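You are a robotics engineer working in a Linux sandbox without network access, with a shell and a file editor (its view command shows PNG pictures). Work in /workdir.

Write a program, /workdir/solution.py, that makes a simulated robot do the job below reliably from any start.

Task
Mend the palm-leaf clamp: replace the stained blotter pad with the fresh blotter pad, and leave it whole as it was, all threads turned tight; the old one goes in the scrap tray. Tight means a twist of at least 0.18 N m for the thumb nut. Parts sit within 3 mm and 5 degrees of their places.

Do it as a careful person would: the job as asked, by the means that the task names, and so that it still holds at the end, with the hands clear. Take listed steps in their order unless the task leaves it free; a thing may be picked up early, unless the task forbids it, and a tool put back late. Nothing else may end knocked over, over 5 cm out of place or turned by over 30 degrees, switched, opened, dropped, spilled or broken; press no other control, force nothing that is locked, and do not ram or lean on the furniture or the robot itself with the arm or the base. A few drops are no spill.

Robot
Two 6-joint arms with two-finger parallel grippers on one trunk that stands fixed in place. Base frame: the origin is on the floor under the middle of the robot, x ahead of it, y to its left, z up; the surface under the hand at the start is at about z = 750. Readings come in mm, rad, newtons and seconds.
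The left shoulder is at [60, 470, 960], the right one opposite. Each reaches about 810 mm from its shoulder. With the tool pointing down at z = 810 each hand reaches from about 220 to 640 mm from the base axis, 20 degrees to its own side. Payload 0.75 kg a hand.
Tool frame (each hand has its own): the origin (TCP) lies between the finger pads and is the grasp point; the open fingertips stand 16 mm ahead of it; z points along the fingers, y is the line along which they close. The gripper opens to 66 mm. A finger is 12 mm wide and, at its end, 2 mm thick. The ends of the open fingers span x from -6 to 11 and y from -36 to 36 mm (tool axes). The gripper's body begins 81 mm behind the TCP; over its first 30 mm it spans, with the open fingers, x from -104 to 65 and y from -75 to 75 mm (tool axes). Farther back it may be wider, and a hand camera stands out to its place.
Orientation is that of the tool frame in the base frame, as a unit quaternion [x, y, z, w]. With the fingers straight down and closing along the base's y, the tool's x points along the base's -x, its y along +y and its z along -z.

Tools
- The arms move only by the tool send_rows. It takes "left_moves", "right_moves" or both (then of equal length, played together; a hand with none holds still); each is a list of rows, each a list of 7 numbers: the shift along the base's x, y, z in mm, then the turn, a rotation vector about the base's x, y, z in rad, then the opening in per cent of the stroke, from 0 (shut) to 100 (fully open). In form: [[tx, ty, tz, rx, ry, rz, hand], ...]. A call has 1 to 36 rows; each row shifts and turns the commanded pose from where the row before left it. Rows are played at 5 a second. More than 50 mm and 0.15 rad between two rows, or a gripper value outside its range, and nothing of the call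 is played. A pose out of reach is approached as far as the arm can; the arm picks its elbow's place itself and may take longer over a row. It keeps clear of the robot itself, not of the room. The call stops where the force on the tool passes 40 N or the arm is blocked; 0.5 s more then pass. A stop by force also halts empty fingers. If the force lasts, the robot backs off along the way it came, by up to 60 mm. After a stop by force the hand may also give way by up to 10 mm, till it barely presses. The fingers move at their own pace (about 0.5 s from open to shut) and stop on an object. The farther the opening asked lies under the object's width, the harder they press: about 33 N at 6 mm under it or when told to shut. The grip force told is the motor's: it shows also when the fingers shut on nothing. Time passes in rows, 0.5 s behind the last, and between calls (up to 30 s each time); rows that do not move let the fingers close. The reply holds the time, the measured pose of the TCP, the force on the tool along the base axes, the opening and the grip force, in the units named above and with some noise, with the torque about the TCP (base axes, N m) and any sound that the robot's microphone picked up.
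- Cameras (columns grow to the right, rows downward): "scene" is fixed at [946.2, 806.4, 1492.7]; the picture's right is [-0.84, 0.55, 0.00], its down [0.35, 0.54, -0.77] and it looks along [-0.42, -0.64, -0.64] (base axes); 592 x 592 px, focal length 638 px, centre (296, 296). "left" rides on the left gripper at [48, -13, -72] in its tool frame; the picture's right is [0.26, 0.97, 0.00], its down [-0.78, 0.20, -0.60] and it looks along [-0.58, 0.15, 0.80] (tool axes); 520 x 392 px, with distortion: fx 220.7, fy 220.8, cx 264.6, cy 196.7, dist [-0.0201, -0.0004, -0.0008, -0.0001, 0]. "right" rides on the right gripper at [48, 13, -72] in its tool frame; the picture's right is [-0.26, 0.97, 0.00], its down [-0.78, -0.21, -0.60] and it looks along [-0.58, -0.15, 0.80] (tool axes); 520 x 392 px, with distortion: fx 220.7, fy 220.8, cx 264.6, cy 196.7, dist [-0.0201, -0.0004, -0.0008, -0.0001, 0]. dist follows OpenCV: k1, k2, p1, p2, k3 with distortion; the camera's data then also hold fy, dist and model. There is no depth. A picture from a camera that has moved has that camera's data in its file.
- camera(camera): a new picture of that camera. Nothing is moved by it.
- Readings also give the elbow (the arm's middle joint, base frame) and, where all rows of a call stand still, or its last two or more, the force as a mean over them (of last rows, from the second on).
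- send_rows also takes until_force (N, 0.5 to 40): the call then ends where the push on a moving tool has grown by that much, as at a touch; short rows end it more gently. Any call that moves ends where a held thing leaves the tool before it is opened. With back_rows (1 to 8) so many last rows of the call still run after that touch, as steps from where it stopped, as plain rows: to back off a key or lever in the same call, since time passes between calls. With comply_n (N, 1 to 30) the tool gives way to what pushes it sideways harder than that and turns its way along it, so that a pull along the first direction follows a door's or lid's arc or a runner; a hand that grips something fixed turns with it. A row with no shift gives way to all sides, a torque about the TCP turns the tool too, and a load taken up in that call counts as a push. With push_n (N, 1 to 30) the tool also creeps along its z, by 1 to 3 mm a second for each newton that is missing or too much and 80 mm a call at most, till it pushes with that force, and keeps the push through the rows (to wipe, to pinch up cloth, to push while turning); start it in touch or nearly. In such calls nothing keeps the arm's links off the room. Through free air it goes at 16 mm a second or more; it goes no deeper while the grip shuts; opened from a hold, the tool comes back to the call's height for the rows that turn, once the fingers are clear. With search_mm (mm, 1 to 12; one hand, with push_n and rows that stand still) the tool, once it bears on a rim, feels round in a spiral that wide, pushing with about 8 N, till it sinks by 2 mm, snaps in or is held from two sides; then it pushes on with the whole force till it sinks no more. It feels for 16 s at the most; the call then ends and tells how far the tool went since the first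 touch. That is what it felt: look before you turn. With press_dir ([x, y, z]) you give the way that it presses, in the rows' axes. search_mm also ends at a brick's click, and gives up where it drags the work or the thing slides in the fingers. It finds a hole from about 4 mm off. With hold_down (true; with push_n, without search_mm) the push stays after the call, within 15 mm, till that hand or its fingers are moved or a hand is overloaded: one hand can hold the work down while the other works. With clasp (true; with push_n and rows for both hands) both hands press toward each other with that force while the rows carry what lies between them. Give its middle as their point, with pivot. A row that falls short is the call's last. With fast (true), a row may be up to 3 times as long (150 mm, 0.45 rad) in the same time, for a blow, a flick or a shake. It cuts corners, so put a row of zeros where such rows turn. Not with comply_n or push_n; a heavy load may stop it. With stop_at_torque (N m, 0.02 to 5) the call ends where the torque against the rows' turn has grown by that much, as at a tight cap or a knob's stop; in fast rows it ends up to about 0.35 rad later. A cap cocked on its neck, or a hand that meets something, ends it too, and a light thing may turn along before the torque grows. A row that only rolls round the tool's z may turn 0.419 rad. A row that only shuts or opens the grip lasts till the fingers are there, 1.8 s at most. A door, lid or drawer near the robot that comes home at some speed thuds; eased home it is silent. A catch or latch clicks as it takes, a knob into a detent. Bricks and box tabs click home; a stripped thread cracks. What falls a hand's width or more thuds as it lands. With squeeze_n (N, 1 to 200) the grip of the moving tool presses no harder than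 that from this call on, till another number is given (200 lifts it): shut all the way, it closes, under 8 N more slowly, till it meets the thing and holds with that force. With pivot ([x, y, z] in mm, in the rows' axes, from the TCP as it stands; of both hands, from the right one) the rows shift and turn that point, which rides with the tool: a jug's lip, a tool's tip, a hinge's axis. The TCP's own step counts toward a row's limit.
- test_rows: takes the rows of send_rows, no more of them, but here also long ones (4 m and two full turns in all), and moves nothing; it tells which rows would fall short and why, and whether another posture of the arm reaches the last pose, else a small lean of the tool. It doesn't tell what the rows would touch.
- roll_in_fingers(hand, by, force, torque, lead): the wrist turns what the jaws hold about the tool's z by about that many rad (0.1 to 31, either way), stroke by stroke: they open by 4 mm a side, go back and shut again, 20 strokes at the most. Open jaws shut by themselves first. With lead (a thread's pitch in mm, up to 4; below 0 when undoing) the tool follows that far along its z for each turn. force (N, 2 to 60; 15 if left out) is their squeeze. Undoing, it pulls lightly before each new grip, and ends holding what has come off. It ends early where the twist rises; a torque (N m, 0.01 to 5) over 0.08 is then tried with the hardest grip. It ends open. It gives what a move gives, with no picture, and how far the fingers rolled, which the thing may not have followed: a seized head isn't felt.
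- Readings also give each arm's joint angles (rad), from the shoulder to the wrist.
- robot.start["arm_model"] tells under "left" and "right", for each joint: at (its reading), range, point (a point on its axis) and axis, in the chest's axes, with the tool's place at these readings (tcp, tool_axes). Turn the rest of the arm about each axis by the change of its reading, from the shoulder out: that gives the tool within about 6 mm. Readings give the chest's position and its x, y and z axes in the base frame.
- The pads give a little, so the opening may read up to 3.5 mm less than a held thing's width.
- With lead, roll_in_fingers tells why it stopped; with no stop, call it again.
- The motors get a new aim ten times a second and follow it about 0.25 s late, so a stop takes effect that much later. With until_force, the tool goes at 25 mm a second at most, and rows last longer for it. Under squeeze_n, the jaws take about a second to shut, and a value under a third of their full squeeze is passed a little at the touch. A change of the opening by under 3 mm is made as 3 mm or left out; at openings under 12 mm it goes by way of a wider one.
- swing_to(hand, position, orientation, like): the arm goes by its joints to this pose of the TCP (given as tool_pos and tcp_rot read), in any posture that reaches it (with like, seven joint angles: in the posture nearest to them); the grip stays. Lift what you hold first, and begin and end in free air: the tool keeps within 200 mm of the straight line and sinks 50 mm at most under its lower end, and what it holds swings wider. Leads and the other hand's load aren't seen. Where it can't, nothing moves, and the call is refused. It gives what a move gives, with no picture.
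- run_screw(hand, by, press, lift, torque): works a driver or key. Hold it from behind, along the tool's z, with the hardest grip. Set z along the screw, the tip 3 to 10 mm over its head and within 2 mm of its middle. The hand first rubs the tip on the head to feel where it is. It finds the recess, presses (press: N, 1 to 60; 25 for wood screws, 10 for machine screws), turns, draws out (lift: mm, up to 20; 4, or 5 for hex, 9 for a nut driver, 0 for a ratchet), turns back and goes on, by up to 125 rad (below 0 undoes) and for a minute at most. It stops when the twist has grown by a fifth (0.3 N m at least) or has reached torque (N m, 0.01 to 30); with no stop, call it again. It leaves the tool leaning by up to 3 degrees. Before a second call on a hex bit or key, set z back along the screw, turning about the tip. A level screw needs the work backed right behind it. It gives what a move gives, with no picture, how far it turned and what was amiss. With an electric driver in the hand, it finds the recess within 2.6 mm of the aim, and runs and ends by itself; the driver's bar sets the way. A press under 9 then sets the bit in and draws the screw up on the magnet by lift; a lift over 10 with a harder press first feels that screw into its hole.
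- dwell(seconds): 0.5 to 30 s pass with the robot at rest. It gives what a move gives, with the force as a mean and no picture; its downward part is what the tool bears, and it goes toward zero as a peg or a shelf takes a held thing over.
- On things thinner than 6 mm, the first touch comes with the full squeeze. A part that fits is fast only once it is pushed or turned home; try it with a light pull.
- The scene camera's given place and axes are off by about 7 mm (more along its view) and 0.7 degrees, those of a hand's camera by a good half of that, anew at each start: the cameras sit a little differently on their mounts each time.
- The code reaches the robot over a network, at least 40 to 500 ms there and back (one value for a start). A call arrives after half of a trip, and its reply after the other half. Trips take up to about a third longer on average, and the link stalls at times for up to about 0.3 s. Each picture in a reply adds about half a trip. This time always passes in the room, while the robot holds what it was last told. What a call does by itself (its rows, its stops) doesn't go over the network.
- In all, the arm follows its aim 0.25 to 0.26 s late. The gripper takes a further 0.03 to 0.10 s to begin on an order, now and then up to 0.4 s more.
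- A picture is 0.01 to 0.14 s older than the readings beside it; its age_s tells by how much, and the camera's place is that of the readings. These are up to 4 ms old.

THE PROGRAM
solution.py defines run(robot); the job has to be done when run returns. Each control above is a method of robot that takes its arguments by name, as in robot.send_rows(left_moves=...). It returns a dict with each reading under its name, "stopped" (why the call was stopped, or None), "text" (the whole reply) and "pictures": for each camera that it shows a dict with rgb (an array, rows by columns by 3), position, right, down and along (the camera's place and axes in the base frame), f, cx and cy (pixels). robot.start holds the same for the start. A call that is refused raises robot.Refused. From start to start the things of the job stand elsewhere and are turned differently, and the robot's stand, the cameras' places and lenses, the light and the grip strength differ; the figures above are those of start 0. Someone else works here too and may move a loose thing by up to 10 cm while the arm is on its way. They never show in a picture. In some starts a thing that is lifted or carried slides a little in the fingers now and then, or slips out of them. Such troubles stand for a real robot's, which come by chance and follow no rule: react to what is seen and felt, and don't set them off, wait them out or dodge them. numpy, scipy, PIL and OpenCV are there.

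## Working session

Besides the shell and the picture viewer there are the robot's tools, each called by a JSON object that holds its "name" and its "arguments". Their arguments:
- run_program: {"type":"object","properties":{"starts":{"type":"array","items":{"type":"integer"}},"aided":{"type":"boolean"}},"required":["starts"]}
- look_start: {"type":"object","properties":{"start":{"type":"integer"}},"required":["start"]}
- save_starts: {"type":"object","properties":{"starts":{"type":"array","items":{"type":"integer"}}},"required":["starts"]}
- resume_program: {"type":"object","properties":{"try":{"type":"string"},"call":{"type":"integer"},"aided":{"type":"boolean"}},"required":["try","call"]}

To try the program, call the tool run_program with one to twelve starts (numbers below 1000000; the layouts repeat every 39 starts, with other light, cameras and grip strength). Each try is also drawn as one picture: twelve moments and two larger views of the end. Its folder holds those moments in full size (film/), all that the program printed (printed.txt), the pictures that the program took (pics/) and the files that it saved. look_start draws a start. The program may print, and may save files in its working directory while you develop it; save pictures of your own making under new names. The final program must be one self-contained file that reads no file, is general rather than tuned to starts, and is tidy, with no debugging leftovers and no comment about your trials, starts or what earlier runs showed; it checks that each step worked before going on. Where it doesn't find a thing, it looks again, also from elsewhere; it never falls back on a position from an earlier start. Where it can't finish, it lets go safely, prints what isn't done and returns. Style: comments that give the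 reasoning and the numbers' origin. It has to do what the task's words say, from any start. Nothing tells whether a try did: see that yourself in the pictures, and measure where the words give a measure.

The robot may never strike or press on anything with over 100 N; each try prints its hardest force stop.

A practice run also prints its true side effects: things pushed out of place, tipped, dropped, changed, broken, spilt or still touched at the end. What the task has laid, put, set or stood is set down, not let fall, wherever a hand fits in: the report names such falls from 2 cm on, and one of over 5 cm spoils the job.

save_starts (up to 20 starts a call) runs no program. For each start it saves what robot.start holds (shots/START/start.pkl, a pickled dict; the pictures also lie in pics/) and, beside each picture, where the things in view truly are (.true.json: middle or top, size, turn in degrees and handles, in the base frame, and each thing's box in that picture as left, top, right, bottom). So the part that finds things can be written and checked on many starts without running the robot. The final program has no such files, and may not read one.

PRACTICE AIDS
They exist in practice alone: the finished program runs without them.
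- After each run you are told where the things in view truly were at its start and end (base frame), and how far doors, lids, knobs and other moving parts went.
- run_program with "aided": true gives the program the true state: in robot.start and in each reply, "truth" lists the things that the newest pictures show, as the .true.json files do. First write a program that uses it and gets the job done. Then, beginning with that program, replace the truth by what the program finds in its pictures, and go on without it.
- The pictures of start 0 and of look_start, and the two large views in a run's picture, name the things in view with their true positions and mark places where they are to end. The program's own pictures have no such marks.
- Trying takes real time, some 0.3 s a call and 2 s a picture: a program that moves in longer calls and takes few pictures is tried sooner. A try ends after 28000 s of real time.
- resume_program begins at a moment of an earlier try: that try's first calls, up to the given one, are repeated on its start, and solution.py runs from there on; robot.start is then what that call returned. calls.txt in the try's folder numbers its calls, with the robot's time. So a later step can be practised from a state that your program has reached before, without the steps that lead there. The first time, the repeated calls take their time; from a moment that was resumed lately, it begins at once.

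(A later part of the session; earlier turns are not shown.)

```bash
cd /workdir && sed -n 330,550p dev/p2_vis.py; cat dev/hooks.py dev/chaos.py dev/build.sh
```

```text
            cv2.polylines(self.clear, [hull], True, 0, 7)

    def sample(self, image, pixels, how=cv2.INTER_LINEAR):
        if not pixels.size:
            return np.zeros(pixels.shape[:-1] + image.shape[2:])
        grid = pixels.reshape(len(pixels), -1, 2).astype("f4")
        values = cv2.remap(image, grid, None, how, borderMode=cv2.BORDER_REPLICATE)
        return values.reshape(pixels.shape[:-1] + image.shape[2:])

    def shows(self, points):
        return (points[..., 2] > 15) & (self.sample(self.clear, self.project(points), cv2.INTER_NEAREST) > 0)

    def from_above(self, colour, camera, xs, ys, z):
        """A map of the level plane at z: +1 where it has the colour, -1 where not, 0 where unseen."""
        x, y = np.meshgrid(xs, ys)
        points = apply(inverse(camera), np.dstack([x, y, np.full_like(x, z)]))
        return (2 * self.sample(self.colour(colour), self.project(points)) - 1) * self.shows(points)

    def edges(self, image, pixels, normals, reach, falling):
        """Offset along each normal, to a fraction of a pixel, and strength of the best edge near by."""
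        steps = np.arange(-reach - 1.5, reach + 1.51, 0.5)
        sideways = np.array([-1, 0, 1.0])[:, None] * (normals[:, ::-1] * (-1, 1))[:, None, None]
        grid = pixels[:, None, None] + steps[:, None, None] * normals[:, None, None] + sideways
        profile = self.sample(image, grid, cv2.INTER_CUBIC).mean(2)
        slope = (profile[:, :-4] - profile[:, 4:]) / 2
        slope = np.maximum(slope, 0) if falling else np.linalg.norm(slope, axis=2)
        before, here, after, steps = slope[:, :-2], slope[:, 1:-1], slope[:, 2:], steps[3:-3]
        peaks = here * ((here >= before) & (here >= after))
        best = np.argmax(peaks * (1 - 0.5 * (steps / reach) ** 2), 1)
        rows = np.arange(len(best))
        a, b, c = before[rows, best], here[rows, best], after[rows, best]
        return steps[best] + 0.25 * np.clip((a - c) / np.minimum(a - 2 * b + c, -1e-6), -1, 1), peaks[rows, best]


def fit(view, shape_from, place, x, prior, image, reaches, falling=False):
    """Move the numbers x until the shape, put into the camera's frame by place(x), lies on the
    picture's edges.  The last six of x are the shape's own, and prior is the inverse covariance
    of x about zero.  With falling, only edges count where the image drops toward the outside.
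    Gives x, its inverse covariance, and the shares of the shape's main lines that met an edge:
    of those that tell where it lies lengthwise, and of those that tell it crosswise."""
    for reach in reaches:
        T = place(x)
        eye = inverse(T)[:3, 3]
        shape = shape_from(eye)
        points, along, weight, number = shape.seen_from(eye)
        seen = view.shows(apply(T, points))
        if np.sum(weight[seen] >= 1) < 15:
            return x, prior, np.zeros(2)
        points, along, weight, number = points[seen], along[seen], weight[seen], number[seen]
        pixels = view.project(apply(T, points))
        tangents = view.project(apply(T, points + 0.1 * along)) - pixels
        normals = tangents[:, ::-1] * (-1, 1) / (np.linalg.norm(tangents, axis=1)[:, None] + 1e-12)
        # Two lines under 3 pixels apart blur into each other.
        blurred = (np.abs(pixels[:, None] - pixels).sum(2) + 1e3 * (number[:, None] == number)).min(1) < 3
        main, weight = weight >= 1, weight * np.where(blurred, 0.1, 1.0)
        offset, strength = view.edges(image, pixels, normals, reach, falling)
        sharp = np.clip(strength / (0.2 if falling else 12.0), 0, 1) ** 2
        found = pixels + offset[:, None] * normals

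        def misses(x):
            return ((view.project(apply(place(x), points)) - found) * normals).sum(1)

        miss = misses(x)
        J = np.array([(misses(x + 1e-5 * unit) - miss) / 1e-5 for unit in np.eye(len(x))]).T
        for scale in (0.6, 0.4, 0.3, 0.25):     # stray edges are weighed down step by step
            w = weight * sharp / (1 + (miss / (scale * reach)) ** 2) ** 2
            information = J.T @ (J * w[:, None]) + prior
            step = -np.linalg.solve(information, J.T @ (w * miss) + prior @ x)
            x, miss = x + step, miss + J @ step
    say = np.abs(J[:, -6:-4]) * (main * weight)[:, None]
    met = (np.abs(miss) < shape.tolerance + 1.5 * blurred) & (sharp > 0.1)
    return x, information, met @ say / (say.sum(0) + 0.05)


def match(view, thing, place, x, prior, expected):
    """Fit first to the border of the thing's colour, which can't be mistaken from far off, then
    to all its edges, which are exact but lie close together.  A long thing's far end hardly tells
    where it lies lengthwise, and the near hole draws the fit in from 2 mm only, so several starts
    are tried, also round the expected x.  Gives x, its inverse covariance and a score up to 1."""
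    name, length, width, _, top = thing.face()
    colour = cv2.GaussianBlur(view.colour(name), (0, 0), 0.7)
    x = fit(view, thing.outline, place, x, prior / 4, colour, (24, 12, 6, 4), True)[0]
    lengthwise, starts, shifts, fits = np.eye(len(x))[-6], [x, expected], [0], []
    if not isinstance(thing, Nut):
        starts, shifts = starts + [x + (expected - x) * lengthwise], [0, -3, 3, -6, 6, -10, 10]
    for shift in shifts:
        for start in starts:
            fits.append(fit(view, thing.shape, place, start + shift * lengthwise, prior, view.rgb, (4, 3, 2, 2)))
        if max(shares.min() for *_, shares in fits) > 0.9:
            break
    x, information, shares = max(fits, key=lambda f: f[2].mean() - f[0] @ prior @ f[0] / 400)
    # All plates have the same edges; only the colour tells which one it is.
    face = apply(place(x), [(a * length, b * width, top) for a in np.linspace(-0.35, 0.35, 15) for b in (-0.3, 0, 0.3)])
    hues = np.r_[view.sample(colour, view.project(face))[view.shows(face)], 0.5]
    wrong_way_up = isinstance(thing, Nut) and collar_shows(view, place(x))
    return x, information, 0.0 if wrong_way_up else min(shares.mean(), 0.4 + hues.mean())


def collar_shows(view, T):
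    """Upside down, a nut shows all the edges of an upright one, but also its collar, where the top should be
    even.  The logarithm of the brightness changes by over 0.6 a mm at that, and by under 0.25 in a reflection."""
    eye = inverse(T)[:3, 3]
    x, y = np.meshgrid(*[np.arange(-11, 11.1, 0.5)] * 2)
    points = apply(T, np.dstack([x, y, np.full_like(x, NUT_HEIGHT)]))
    top = view.shows(points) & (np.abs(np.hypot(x, y) - 8) < 3)
    slope = np.hypot(*np.gradient(view.sample(view.logs[2], view.project(points)), 0.5))
    return eye[2] > 0.6 * np.linalg.norm(eye) and np.sum(slope[top] > 0.42) > 0.1 * top.sum()


def contrast(view, image, T, shape, offsets):
    """For each offset, the contrast along the shape's lines; as a root, so that a faint edge
    all along outweighs a glint."""
    points, along, _, _ = shape.seen_from(inverse(T)[:3, 3])
    if view.shows(apply(T, points)).mean() < 0.7:
        return -np.linalg.norm(offsets, axis=1)
    tangents = view.project(apply(T, points + 0.1 * along)) - view.project(apply(T, points))
    normals = tangents[:, ::-1] * (-1, 1) / np.linalg.norm(tangents, axis=1)[:, None]
    pixels = view.project(apply(T, points + offsets[:, None]))
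    step = np.atleast_3d(view.sample(image, pixels + normals) - view.sample(image, pixels - normals))
    return np.sqrt(np.linalg.norm(step, axis=2)).mean(1)


def on_posts(view, camera, clamp):
    """The clamp's pose, moved so that its posts lie where the picture shows them: the plates,
    which give most of its edges, have 1.3 mm of play.  The far post only tells the turn."""
    T = inverse(camera) @ clamp.pose
    eye = inverse(T)[:3, 3]
    x, *others = sorted(clamp.bare_posts(), key=lambda x: abs(x - eye[0]))
    steps = np.linspace(-3, 3, 61)
    grid = np.array([(dx, dy, 0) for dx in steps for dy in steps])
    if np.hypot(eye[0] - x, eye[1]) < 0.3 * (eye[2] - POST_TOP):
        # End on, it shows the two rims of its chamfer; an even grey within tells them from the hole's rim.
        rims = Shape()
        rims.circle((x, 0, POST_TOP), POST_FLAT, 20)
        rims.circle((x, 0, POST_TOP - 1), POST_RADIUS + 0.2, 20)
        within = grid[np.linalg.norm(grid, axis=1) < 0.7 * POST_FLAT][::17] + (x, 0, POST_TOP)
        uneven = view.sample(view.rgb, view.project(apply(T, within + grid[:, None]))).std(1)
        score = contrast(view, view.rgb, T, rims, grid) - np.sqrt(np.linalg.norm(uneven, axis=1))
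    else:       # aslant it glints, and only its want of colour gives a clean outline
        score = contrast(view, np.minimum(view.logs[0], 0.6), T, clamp.post_outline(x, eye), grid)
    near, turn = grid[score.argmax()], 0.0
    if others and POST_TOP - clamp.top() > 10:
        line = np.outer(steps, (0, 1, 0)) + (near[0], 0, 0)
        far = line[contrast(view, view.rgb, T, clamp.post_outline(others[0], eye), line).argmax()]
        turn = (far[1] - near[1]) / (others[0] - x)
    return clamp.pose @ flat(x + near[0], near[1], 0, turn) @ pose(p=(-x, 0, 0))


def candidates(view, camera, thing, rest, around, radius, yaws):
    """Scores and poses of the three likeliest patches of the thing's colour and size within the radius."""
    colour, length, width, _, top = thing.face()
    cell = 1.0 if length < 50 else 2.0
    half = int((length / 2 + 14) / cell)
    steps = cell * np.arange(-half - int(radius / cell), half + int(radius / cell) + 1)
    seen = view.from_above(colour, camera, around[0] + steps, around[1] + steps, rest + top).astype("f4")
    x, y = np.meshgrid(*[cell * np.arange(-half, half + 1)] * 2)
    inner = steps[half:-half]
    scores = []
    for yaw in yaws:
        along, across = x * np.cos(yaw) + y * np.sin(yaw), y * np.cos(yaw) - x * np.sin(yaw)
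        beyond = np.maximum(np.abs(along) - length / 2, np.abs(across) - width / 2)
        if isinstance(thing, Nut):
            beyond = np.hypot(x, y) - width / 2
        inside, border = beyond < 0, (beyond > 2) & (beyond < 10)
        # A perfect patch scores 1.6; a wide sheet of the same colour only 0.4.
        pattern = (inside / inside.sum() - 0.6 * border / border.sum()).astype("f4")
        scores.append(cv2.matchTemplate(seen, pattern, cv2.TM_CCORR))
    score = np.max(scores, 0) - 0.05 * np.hypot(*np.meshgrid(inner, inner)) / radius
    patches = []
    for _ in range(3):
        row, column = np.unravel_index(score.argmax(), score.shape)
        if score[row, column] < 0.3:
            break
        yaw = yaws[np.argmax([layer[row, column] for layer in scores])]
        patches.append((score[row, column], flat(around[0] + inner[column], around[1] + inner[row], rest, yaw)))
        score[np.hypot(*np.meshgrid(inner - inner[column], inner - inner[row])) < 0.3 * length + 15] = 0
    return patches


def find_mount(views, nominal):
    """The camera's true pose in the tool frame, from where the fingers stand in its pictures.
    Nothing else is black in all of them."""
    view, grey = views[0], np.max([view.rgb.mean(2) for view in views], 0)
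    points, normals = [], []
    for side in (-1, 1):
        inside = view.project(apply(inverse(nominal), (2, side * (view.gap / 2 + 5), -10)))
        for a, b, count in FINGER_EDGES:
            points.append((np.linspace(a, b, count) + (0, view.gap / 2, 0)) * (1, side, 1))
            pixels = view.project(apply(inverse(nominal), points[-1]))
            across = np.gradient(pixels, axis=0)[:, ::-1] * (-1, 1)
            normals.append(across * (np.sign(((inside - pixels) * across).sum(1)) / np.linalg.norm(across, axis=1))[:, None])
    points, normals = np.vstack(points), np.vstack(normals)

    def mount(x):
        return pose(p=x[:3]) @ nominal @ pose(rot(x[3:]))

    # Of all shifts, begin with the one that has black 4 pixels inside the edges and light outside.
    shifts = np.stack(np.meshgrid(*[np.arange(-14, 15, 2.0)] * 3), -1).reshape(-1, 3)
    pixels, light = view.project(apply(inverse(nominal), points - shifts[:, None])), ramp(grey, 45, 90).astype("f4")
    score = (view.sample(light, pixels - 4 * normals) - view.sample(light, pixels + 4 * normals)).mean(1)
    x = np.r_[shifts[score.argmax()], np.zeros(3)]
    prior = np.diag(1 / np.repeat([3.5, 0.004], 3) ** 2)      # how far the mounts are said to be off
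    for reach in (6, 3, 2.5):
        pixels = view.project(apply(inverse(mount(x)), points))
        offset, strength = view.edges(grey, pixels, normals, reach, True)
        found = pixels + offset[:, None] * normals

        def misses(x):
            return ((view.project(apply(inverse(mount(x)), points)) - found) * normals).sum(1)

        for _ in range(4):
            miss = misses(x)
            J = np.array([(misses(x + 1e-5 * unit) - miss) / 1e-5 for unit in np.eye(6)]).T
            w = 8 * (strength > 5) / (1 + (6 * miss / reach) ** 2)
            x = x - np.linalg.solve(J.T @ (J * w[:, None]) + prior, J.T @ (w * miss) + prior @ x)
    if np.mean((np.abs(miss) < 1) & (strength > 5)) < 0.8:
        raise Mishap("the fingers aren't made out in the pictures")
    return mount(x)

# ======== DEV HOOKS
import pickle as _pk, copy as _cp, time as _tm, os as _os, traceback as _tb
np.set_printoptions(precision=2,suppress=True,linewidth=250)
_LOG=[]; _LAG=[]; _S=dict(truth=None,n=0,match=[],job=None,pic=None,f=None,extra=0)
_bp=print
def _d(*a):
    if _S['f'] is None: _S['f']=open('dbg.txt','w')
    _bp(*a,file=_S['f'],flush=True)
def print(*a):
    _d('!!!',f"#{_S['n']}",*a); _bp(f"#{_S['n']}",*[str(x).replace('Trying again: ','').replace('arm was stopped (stopped in row','row')[:85] for x in a])
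_NAMES={'clamp':'clamp bed','stained pad':'stained blotter pad','fresh pad':'fresh blotter pad','top pad':'blotter pad','pale bundle':'pale leaf bundle','board':'clamp board','scrap tray':'scrap tray','left nut':'thumb nut','right nut':'thumb nut'}
class _Rob:
    def __init__(s,r): s.r=r; s.start=r.start; s.Refused=r.Refused
    def __getattr__(s,n):
        def f(**k):
            d=getattr(s.r,n)(**k); _S['n']+=1
            if n=='camera':
                _S['truth']=d.get('truth'); p=dict(d['pictures'][k['camera']]); p['rgb']=cv2.imencode('.png',p['rgb'])[1]; _S['pic']=p
            else: _S['t']=d.get('t')
            if d.get('stopped'): _d('   STOP',_S['n'],d['stopped'][:90])
            for l in d.get('text','').split('\n'):
                if 'sound' in l or 'heard' in l: _d('   SOUND',_S['n'],l[:200])
            return d
        return f
def _true(thing,near=None):
    c=[t for t in _S['truth'] or [] if t['name']==_NAMES.get(thing.name) and 'centre' in t]
    if not c: return None
    if near is not None: c.sort(key=lambda t:np.linalg.norm(np.array(t['centre'])-near))
    return c[0]
def _tt(thing,near):
    t=_true(thing,near); return '' if t is None else f"true {t['centre']} {t['yaw']} {t['tilt']}"
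_match=match
def match(view,thing,place,x,prior,expected=None):
    r=_match(view,thing,place,x,prior,expected); _S['match'].append((round(float(r[2]),2),int(r[0]@prior@r[0]))); return r
_locate=Arm.locate
def locate(self,thing,radius=15.,turn=.12,still=False,view=None,around=None):
    view=view or self.view(); _S['match']=[]; st=_pk.dumps((self,thing)); t0=_tm.process_time()
    ok=_locate(self,thing,radius,turn,still,view,around)
    _LOG.append(dict(kind='locate',n=_S['n'],pic=_S['pic'],state=st,args=(radius,turn,still),around=around,ok=ok,truth=_S['truth'],gap=view.gap,joints=view.joints,pose=thing.pose))
    P=thing.pose
    _d(f"  #{_S['n']} see {self.name[0]} {thing.name}",'still' if still else '','askew' if thing.askew else '',sorted(_S['match'])[::-1][:2],'OK' if ok else 'FAIL',
      *([] if P is None else [P[:3,3].round(1),round(np.degrees(yaw_of(P)),1)]),_tt(thing,None if P is None else P[:3,3]),'err',np.degrees(self.error).round(2),f'{_tm.process_time()-t0:.1f}s')
    return ok
Arm.locate=locate
_check=Arm.check_hold
def check_hold(self):
    _S['match']=[]; st=_pk.dumps((self,self.held)); H=self.hold; ok=None
    try:
        ok=_check(self); return ok
    finally:
        _LOG.append(dict(kind='hold',n=_S['n'],pic=_S['pic'],state=st,truth=_S['truth'],gap=self.gap(),joints=self.read_joints(),hold=self.hold))
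        x=untwist(inverse(H)@self.hold); P=self.held_pose(); c=apply(P,(0,0,self.held.height/2))
        _d(f"  #{_S['n']} hold {self.held.name}",_S['match'],'OK' if ok else 'FAIL','gap',self.gap(),'moved',x[:3].round(1),np.degrees(x[3:]).round(1),'at',c.round(1),'tilt',np.degrees(P[:2,2]).round(1),_tt(self.held,c))
Arm.check_hold=check_hold
_fo=Arm.follow
def follow(self,path,noise=None,settle=False):
    j0=self.read_joints(); num=self.lag.numbers.copy(); d0=self.drag.copy()
    try: _fo(self,path,noise,settle)
    finally:
        _LAG.append(dict(n=_S['n'],arm=self.name,start=j0,path=np.array(path)-self.error,end=self.read_joints(),cmd=self.read_joints(self.command),noise=noise,settle=settle,drag=self.drag.copy(),drag0=d0,F=self.reply[self.name+'_ft_force'],
            num=num,lever=self.lever(path[-1]),held=self.held and self.held.name,adrift=self.adrift))
        T=self.forward(path[-1]); R=self.tool()
        _d(f"     #{_S['n']} {'down' if settle else 'move'}{'' if noise else '*'}",self.name[0],T[:3,3].round(0),'miss',(R[:3,3]-T[:3,3]).round(1),np.degrees(rotvec(R[:3,:3]@T[:3,:3].T)).round(1),'F',self.reply[self.name+'_ft_force'],'r',int(self.stretch(T)))
Arm.follow=follow
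_sw=Arm.sweep
def sweep(self,poses):
    _sw(self,poses); T=self.tool()
    _d(f"     #{_S['n']} sweep",(T[:3,3]-poses[-1][:3,3]).round(1),np.degrees(rotvec(T[:3,:3]@poses[-1][:3,:3].T)).round(1),'F',self.reply[self.name+'_ft_force'],'Mz',self.reply[self.name+'_moment'][2],'gap',self.gap())
Arm.sweep=sweep
_gr=Arm.grip
def grip(self,thing):
    b=self.tool()[:3,3]
    try: _gr(self,thing)
    finally: _d(f"     #{_S['n']} grip",thing.name,'gap',self.gap(),'force',self.reply[self.name+'_grip_force'],'moved',(self.tool()[:3,3]-b).round(1))
Arm.grip=grip
def _gs(self):
    d=dict(self.__dict__); d.pop('robot',None); d['reply']={k:v for k,v in d['reply'].items() if k not in('pictures','truth','text','arm_model')}; return d
Arm.__getstate__=_gs
Job.__getstate__=lambda s:{k:v for k,v in s.__dict__.items() if k not in('robot','mishaps')}
def _wrap(name):
    f=getattr(Job,name)
    def g(self,*a,**k):
        _d(f"#{_S['n']} t={_S.get('t')} {name}",[getattr(x,'name','') for x in a if hasattr(x,'name')])
        if name=='recover': _pk.dump((self,_S['n'],True),open(f"ck_{_S['n']}.pkl",'wb'))
        r=f(self,*a,**k)
        if name=='survey': cv2.imwrite('map.png',cv2.resize((255*self.blocked).astype('u1'),None,fx=4,fy=4,interpolation=0))
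        if name=='find_again': _d('   TRUTH',[(t['name'],t['centre'],t['yaw'],t['tilt']) for t in _S['truth'] or [] if 'centre' in t])
        return r
    g.__name__=name; setattr(Job,name,g)
for _n in 'pull_clear look_round stand_up survey search calibrate take_plate set_down sight_posts put_on_posts unscrew start_thread tighten take_nut recover find_again empty_hands give_up'.split():
    if hasattr(Job,_n): _wrap(_n)
_att=Job.attempt
def attempt(self,step,*things):
    _d(f"=== #{_S['n']} t={_S.get('t')} STEP",self.steps[0][0]); _pk.dump((self,_S['n'],False),open(f"ck_{_S['n']}.pkl",'wb')); _att(self,step,*things)
Job.attempt=attempt
_co=Job.comes_off
def comes_off(self,arm,*a):
    b=arm.tool()[:3,3]; r=_co(self,arm,*a); _d('     pull',r,(arm.tool()[:3,3]-b).round(1),'grip',arm.reply[arm.name+'_grip_force']); return r
Job.comes_off=comes_off
_op=on_posts
def on_posts(view,camera,clamp):
    P=_op(view,camera,clamp); _d('     posts',(untwist(inverse(clamp.pose)@P)[[0,1,5]]*[1,1,57.3]).round(2),P[:2,3].round(1),round(np.degrees(yaw_of(P)),2)); return P
_CK=None
def _run(robot,orig=run):
    if _CK is None: return orig(robot)
    import base64,zlib
    job,_S['n'],rec=_pk.loads(zlib.decompress(base64.b64decode(_CK)))
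    job.robot=robot; job.mishaps=(Mishap,robot.Refused,ValueError)
    for a in job.arms: a.robot=robot
    _patch(job)
    if rec:
        step,*things=job.steps[0][1:]; first=[1]
        def again(*things):
            if first: first.pop(); raise Mishap('resumed')
            return step(*things)
        name=job.steps[0][0]; _att(job,again,*things) if _S.get('safe',0) else None
        if not _S.get('safe',0):
            try: _att(job,again,*things)
            except Failure as f: print('FAILURE',f); return job.give_up()
        job.steps.pop(0)
    job.work()
def _patch(job): pass
def run(robot):
    import sys,types
    m=types.ModuleType('sol'); m.__dict__.update(globals()); sys.modules['sol']=m
    for c in (Arm,Thing,Tray,Plate,Nut,Clamp,Job,View,Lag): c.__module__='sol'
    try: _run(_Rob(robot))
    except Exception:
        _d(_tb.format_exc()); _bp(_tb.format_exc()[-500:])
    finally: _pk.dump(_LOG,open('log.pkl','wb')); _pk.dump(_LAG,open('lag.pkl','wb')); _d('END',_S.get('t'),_tm.process_time()); _bp('END',_S.get('t'))
Job.look_over=Job.finish

# ======== practice only: open the fingers in mid-carry, to see how things land and whether they are got back
_C=dict(trig=None,done=set(),rng=None,stop_after='put the stained pad into the scrap tray')
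def _truth(rob,tag):
    for cam in ('scene',):
        t=rob.camera(camera=cam).get('truth') or []
    _d('   '+tag,[(x['name'],x['centre'],x['yaw'],x['tilt']) for x in t if 'centre' in x and 'book' not in x['name'] and x['name'] not in('leaflet','dark leaf bundle','scrap tray')])
_lift=Job.lift
def lift(self,arm,thing):
    if _C['rng'] is None: _C['rng']=np.random.default_rng(int(abs(self.arms[0].home[0,3])*1000)+_SEED)
    on=thing in self.clamp.plates or thing in self.clamp.nuts
    _C['trig']=None; _lift(self,arm,thing)
    if on and thing.name not in _C['done'] and _C['rng'].random()<_P[isinstance(thing,Nut)]:
        _C['trig']=_C['rng'].uniform(10,90); _C['done'].add(thing.name); _C['thing']=thing
Job.lift=lift
_SEED=3; _P=(.7,.5)
_ga=_Rob.__getattr__
def _ga2(s,n):
    f=_ga(s,n)
    if n!='send_rows': return f
    def g(**k):
        if _C['trig'] is None: return f(**k)
        key=[x for x in k if x.endswith('_moves')][0]; rows=k[key]
        for i,r in enumerate(rows):
            d=np.hypot(*r[:2])
            if d>_C['trig'] and d>5:
                a=_C['trig']/d; _C['trig']=None
                new=rows[:i]+[[a*x for x in r[:6]]+[r[6]]]+[[.7*x for x in r[:6]]+[min(100,r[6]+45)],[0]*6+[min(100,r[6]+45)]]
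                rep=dict(f(**{key:new})); rep['stopped']='CHAOS '+_C['thing'].name; _truth(s,'FELL '+_C['thing'].name); return rep
            _C['trig']-=d
        return f(**k)
    return g
_Rob.__getattr__=_ga2
_att2=Job.attempt
def attempt(self,step,*things):
    name=self.steps[0][0]
    try: _att2(self,step,*things)
    except Failure as f:
        print('STEP FAILED',name,f); _truth(self.robot,'LEFT')
        if self.active.held or self.blocked is None: raise
        self.lost=None
        for t in self.placed: t.askew=False
        if things and things[0] in self.clamp.plates+self.clamp.nuts: raise
    if name==_C['stop_after']: del self.steps[1:]
Job.attempt=attempt
#!/bin/bash
cd /workdir
cat dev/p1_geo.py dev/p2_vis.py dev/p3_arm.py dev/p4_job.py > dev/sol.py
if [ "$1" = final ]; then cp dev/sol.py solution.py; else cat dev/sol.py dev/hooks.py $1 > solution.py; fi
python -c "import ast;ast.parse(open('solution.py').read())"
```

```bash
cd /workdir && sed -n 228,256p dev/p4_job.py; cat dev/mock.py; cat dev/maps.py
```

```text
    @staticmethod
    def reserve(lanes):
        """For each lane the plate's own room, and that of the fingers at its middle."""
        return [(lane, margin, price) for lane in lanes for margin, price in ((LANE, 3000), ((51, 45), 150))]

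    def passing_spot(self, plate, arms):
        """As far toward the helper's side as the worker reaches."""
        return self.free_spot(plate, (self.clamp.pose[0, 3] - 155, -95 * self.worker.side), arms)

    def pile_spot(self, plate):
        """In line with the passing spot, and with room for the nuts between the two."""
        wish = self.lanes[0] + (0, (LENGTH + 100) * self.worker.side)
        return self.free_spot(plate, wish, [self.worker], self.reserve(self.lanes[:1]))

    def nut_spot(self, arm, nut):
        """In reach of the arm that will put it on, at the end of a lane, and not where a plate would
        land that slipped on its way from the posts."""
        owner, side = self.owner(nut), self.worker.side
        wish = self.lanes[1] + (0, 18 * np.sign(nut.post) - 168 * side)
        if owner is not self.worker:
            wish = self.lanes[0] - (0, 160 * side)
        landing = self.clamp.pose[:2, 3], (120, 130), 300
        return self.free_spot(nut, wish, [arm, owner], self.reserve(self.lanes) + [landing])

    def tipping_spot(self, arm, nut):
        """Where the hand has room to lean fully either way."""
        for aside in (0, 30, -30, 60, -60, 100, 150):
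            for back in (140, 170, 115, 200):
                spot = self.free_spot(nut, self.clamp.pose[:2, 3] + (-back, aside * arm.side), [arm])
"""Crude kinematic mock (no vision) that shakes out plain errors in the job logic.  mock.py START [slip-call ...]"""
import sys,pickle,json,glob,types; sys.path.insert(0,'/workdir/dev')
import sol
from sol import *
np.set_printoptions(precision=1,suppress=True,linewidth=200)
class Refused(Exception): pass
class Rob:
    Refused=Refused
    def __init__(s,n,slips=(),verbose=False):
        s.start=pickle.load(open(f'/workdir/shots/{n}/start.pkl','rb')); s.r=dict(s.start); s.n=0; s.t=0; s.slips=list(slips); s.carry=0; s.v=verbose
        tr={t['name']:t for t in json.load(open(glob.glob(f'/workdir/shots/{n}/pics/*scene*.true.json')[0]))['things']}
        for f in glob.glob(f'/workdir/shots/{n}/pics/*.true.json'):
            tr.update({t['name']:t for t in json.load(open(f))['things']})
        P=lambda k:flat(*tr[k]['centre'][:2],TABLE,np.radians(tr[k]['yaw'])%np.pi)
        C=P('clamp bed'); s.W={'clamp':C,'fresh pad':P('fresh blotter pad'),'scrap tray':P('scrap tray')}
        for k,z in(('stained pad',38),('pale bundle',48),('top pad',61),('board',71)): s.W[k]=raised(C,z)
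        s.W['left nut']=C@pose(p=(65,0,87)); s.W['right nut']=C@pose(p=(-65,0,87))
        s.H={'stained pad':10,'fresh pad':10,'top pad':10,'pale bundle':13,'board':16,'left nut':16,'right nut':16}
        s.turns={'left nut':0.,'right nut':0.}; s.A={k:Arm(s,k,[]) for k in('left','right')}; s.cmd={k:a.home for k,a in s.A.items()}; s.q={k:a.zero for k,a in s.A.items()}; s.held={'left':None,'right':None}
    def fall(s,k):
        P=s.W[k]; z=TABLE
        for o,Q in s.W.items():
            d=np.abs(apply(inverse(Q),P[:3,3]))
            if o==k or Q[2,3]>P[2,3]+2: continue
            if o=='scrap tray' and d[0]<145 and d[1]<50: z=max(z,TABLE+4)
            elif o=='clamp' and d[0]<145 and d[1]<35: z=max(z,TABLE+38)
            elif o in s.H and 'nut' not in o and d[0]<125 and d[1]<35: z=max(z,Q[2,3]+s.H[o])
        if 'nut' in k and k in s.turns: return
        s.W[k]=flat(*P[:2,3],z,yaw_of(P))
    def goto(s,h,T,op):
        a=s.A[h]; q=a.solve(T,s.q[h],605); lag=np.array([0,.018,.006,0,0,0]); old=a.forward(s.q[h]); q=q+lag; R=a.forward(q); Mz=0; F=0; stop=None
        if s.held[h]:
            k,H=s.held[h]
            if op>(20 if 'nut' in k else 48): s.held[h]=None; s.fall(k); s.v and k not in s.turns and print('  put',k,s.W[k][:3,3])
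            elif k in s.turns:
                d=rotvec(R[:3,:3]@old[:3,:3].T)[2]; s.turns[k]+=d/2/np.pi; Mz=.05*(d<0)+max(0,-s.turns[k])*6.28*.155
                s.W[k][2,3]=837+np.clip(s.turns[k],0,5.5)
                if s.turns[k]>5.9 and abs(d)<.03 and (R@H)[2,3]>s.W[k][2,3]+3: del s.turns[k]; s.W[k]=R@H
                elif (R@H)[2,3]>s.W[k][2,3]+3: F=-14; R=R.copy(); R[2,3]=old[2,3]; q=a.solve(R,q,605)
                elif abs(d)>.03 or R[2,3]<old[2,3]-.3: s.held[h]=(k,inverse(R)@s.W[k])
            else:
                s.W[k]=R@H
                if 'nut' in k and s.W[k][2,3]<841.5 and R[2,3]<old[2,3] and any(np.linalg.norm(apply(s.W['clamp'],(x,0,90))-s.W[k][:3,3])<4 for x in(65,-65)): s.turns[k]=5.
                s.carry+=1
                if s.slips and s.carry==s.slips[0]: s.slips.pop(0); s.held[h]=None; s.fall(k); stop='the held thing left the tool'; print('  SLIP',k,s.W[k][:3,3])
        elif op<48:
            for k,hh in s.H.items():
                p=apply(inverse(s.W[k]),apply(R,(0,0,14)))
                if 0<p[2]<hh and abs(p[1])<6 and abs(p[0])<(8 if 'nut' in k else 120) and op<(20 if 'nut' in k else 48): s.held[h]=(k,inverse(R)@s.W[k])
        s.q[h]=q; s.cmd[h]=T; g=op if not s.held[h] else 26 if 'nut' in s.held[h][0] else 53 if s.held[h][0]=='board' else 49
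        s.r=dict(s.r); s.r.update({h+'_tool_pos':R[:3,3],h+'_tcp_rot':Rotation.from_matrix(R[:3,:3]).as_quat(),h+'_joint angles':np.insert(q,2,0),h+'_finger_gap':g,h+'_ft_force':[0,0,F],h+'_moment':[0,0,Mz],'stopped':stop})
        if stop: s.cmd[h]=R
        s.op=op; return stop
    def send_rows(s,**k):
        (h,rows),=[(n[:-6],v) for n,v in k.items() if n.endswith('_moves')]; s.n+=1; s.t+=.9+.2*len(rows)
        assert 0<len(rows)<=36
        for r in rows:
            T=s.cmd[h]; turn=np.linalg.norm(r[3:6]); assert np.linalg.norm(r[:3])<=50 and (turn<=.15 or turn<=.419 and np.linalg.norm(np.cross(r[3:6],T[:3,2]))<.02 and np.linalg.norm(r[:3])<2),r
            if s.goto(h,pose(rot(r[3:6])@T[:3,:3],T[:3,3]+r[:3]),r[6]*.66): break
        return s.r
    def swing_to(s,hand,position,orientation,like):
        s.n+=1; s.t+=3; s.goto(hand,pose(Rotation.from_quat(orientation).as_matrix(),position),s.r[hand+'_finger_gap']-8*bool(s.held[hand])); return s.r
class V:
    def __init__(s,j): s.joints=j
    def from_above(s,c,cam,xs,ys,z):
        x,y=np.meshgrid(xs,ys); return np.where(x<165,-1.,1.)
def view(self,p=None): self.robot.n+=1; self.robot.t+=.5; return V(self.read_joints())
def locate(self,thing,radius=15.,turn=.12,still=False,view=None,around=None):
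    view=view or self.view(); P=self.robot.W[thing.name]; around=thing.pose[:2,3] if around is None else around
    if np.abs(P[:2,3]-around).max()>radius or (not thing.askew and abs(P[2,3]-thing.rest)>5): return False
    thing.pose=P.copy(); return True
def check_hold(self):
    if not self.grips(self.held): raise Mishap('left the fingers')
    self.hold=inverse(self.tool())@self.robot.W[self.held.name]; return True
Arm.view,Arm.locate,Arm.check_hold=view,locate,check_hold
sol.on_posts=lambda v,c,cl:cl.pose; sol.find_mount=lambda v,n:n
if __name__=='__main__':
    r=Rob(int(sys.argv[1]),map(int,sys.argv[2:]),True); run(r); print(r.n,round(r.t),r.carry,r.turns,{k:P[:3,3] for k,P in r.W.items()})
import sys,glob,pickle; sys.path.insert(0,'/workdir/dev')
import sol; from sol import *
from mont import mont
Job.look_over=Job.finish; ims=[]
for run in sorted(sum((glob.glob('/workdir/runs/'+a+'*') for a in sys.argv[1:]),[])):
    cks=sorted(glob.glob(run+'/ck_*.pkl'),key=lambda f:int(f.split('_')[-1][:-4]))
    if len(cks)<2: continue
    job=pickle.load(open(cks[1],'rb'))[0]
    if job.blocked is None: continue
    if not hasattr(job,'placed'):
        job.placed=[job.clamp,job.tray]+job.loose
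        for a in job.arms: a.placed=job.placed
    if getattr(job,'leaflet',None) is None:
        job.leaflet=cv2.morphologyEx(job.blocked*((GRID_Y[:,None]>job.clamp.pose[1,3]+160)&(np.cumsum(job.blocked==0,1)>8)),cv2.MORPH_OPEN,np.ones((7,7)))
    if job.blocked.shape[1]>len(GRID_X):
        b=cv2.erode(job.blocked,np.ones((1,5)),anchor=(0,0)); job.blocked=b[:,11:].astype('f4'); job.leaflet=job.leaflet[:,11:].astype('f4')*job.blocked
    for a in job.arms: a.ranges=np.array([[-3.05,3.05],[-1.815,1.22],[.035,3.1],[-3.05,3.05],[-1.83,2.2],[-3.05,3.05]])
    k=2; im=cv2.cvtColor(cv2.resize((255-100*job.blocked-80*job.leaflet).astype('u1'),None,fx=k,fy=k,interpolation=0),8)
    px=lambda p:(int((p[0]-GRID_X[0])/5*k+k/2),int((p[1]-GRID_Y[0])/5*k+k/2))
    def box(P,t,c):
        q=apply(P,t.corners())[[0,2,6,4]]; cv2.polylines(im,[np.array([px(p) for p in q])],True,c,1)
    for t in (job.clamp,job.tray,job.fresh): box(t.pose,t,(255,0,0))
    out=[]; rel=lambda S:tuple(int(v) for v in S[:2,3]-job.clamp.pose[:2,3])
    try:
        job.lanes=[]; job.lanes=job.lane(job.passing_spot(job.stained)); job.lanes+=job.lane(job.pile_spot(job.stained))
        for i,nut in enumerate(job.nuts):
            for arm in job.arms:
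                try: S=job.tipping_spot(arm,nut); cv2.circle(im,px(S[:2,3]),2+2*i,(255,0,255),1); out.append((arm.name[0],rel(S)))
                except (Mishap,Failure): out.append((arm.name[0],None))
            arm=job.nearest(nut.pose[:3,3]); S=job.nut_spot(arm,nut); box(S,nut,(0,160,200)); nut.pose=S; job.placed.append(nut); job.clamp.nuts.remove(nut); out.append(rel(S))
        S=job.pile_spot(job.fresh); box(S,job.fresh,(0,0,255)); b=job.clamp.plates[-1]; b.pose=S; job.placed.append(b); out.append(rel(S))
        S=job.passing_spot(job.stained); box(S,job.fresh,(0,160,0)); out.append(rel(S))
    except (Failure,AttributeError) as f: print(run,f)
    print(run[-11:],job.clamp.pose[:2,3].round(),out)
    im=im[::-1].copy(); cv2.putText(im,run.split('/')[-1][9:],(120,15),0,.5,(0,0,255),1); ims.append(im)
mont(ims,7,'/workdir/v/a.png',1.0)
```

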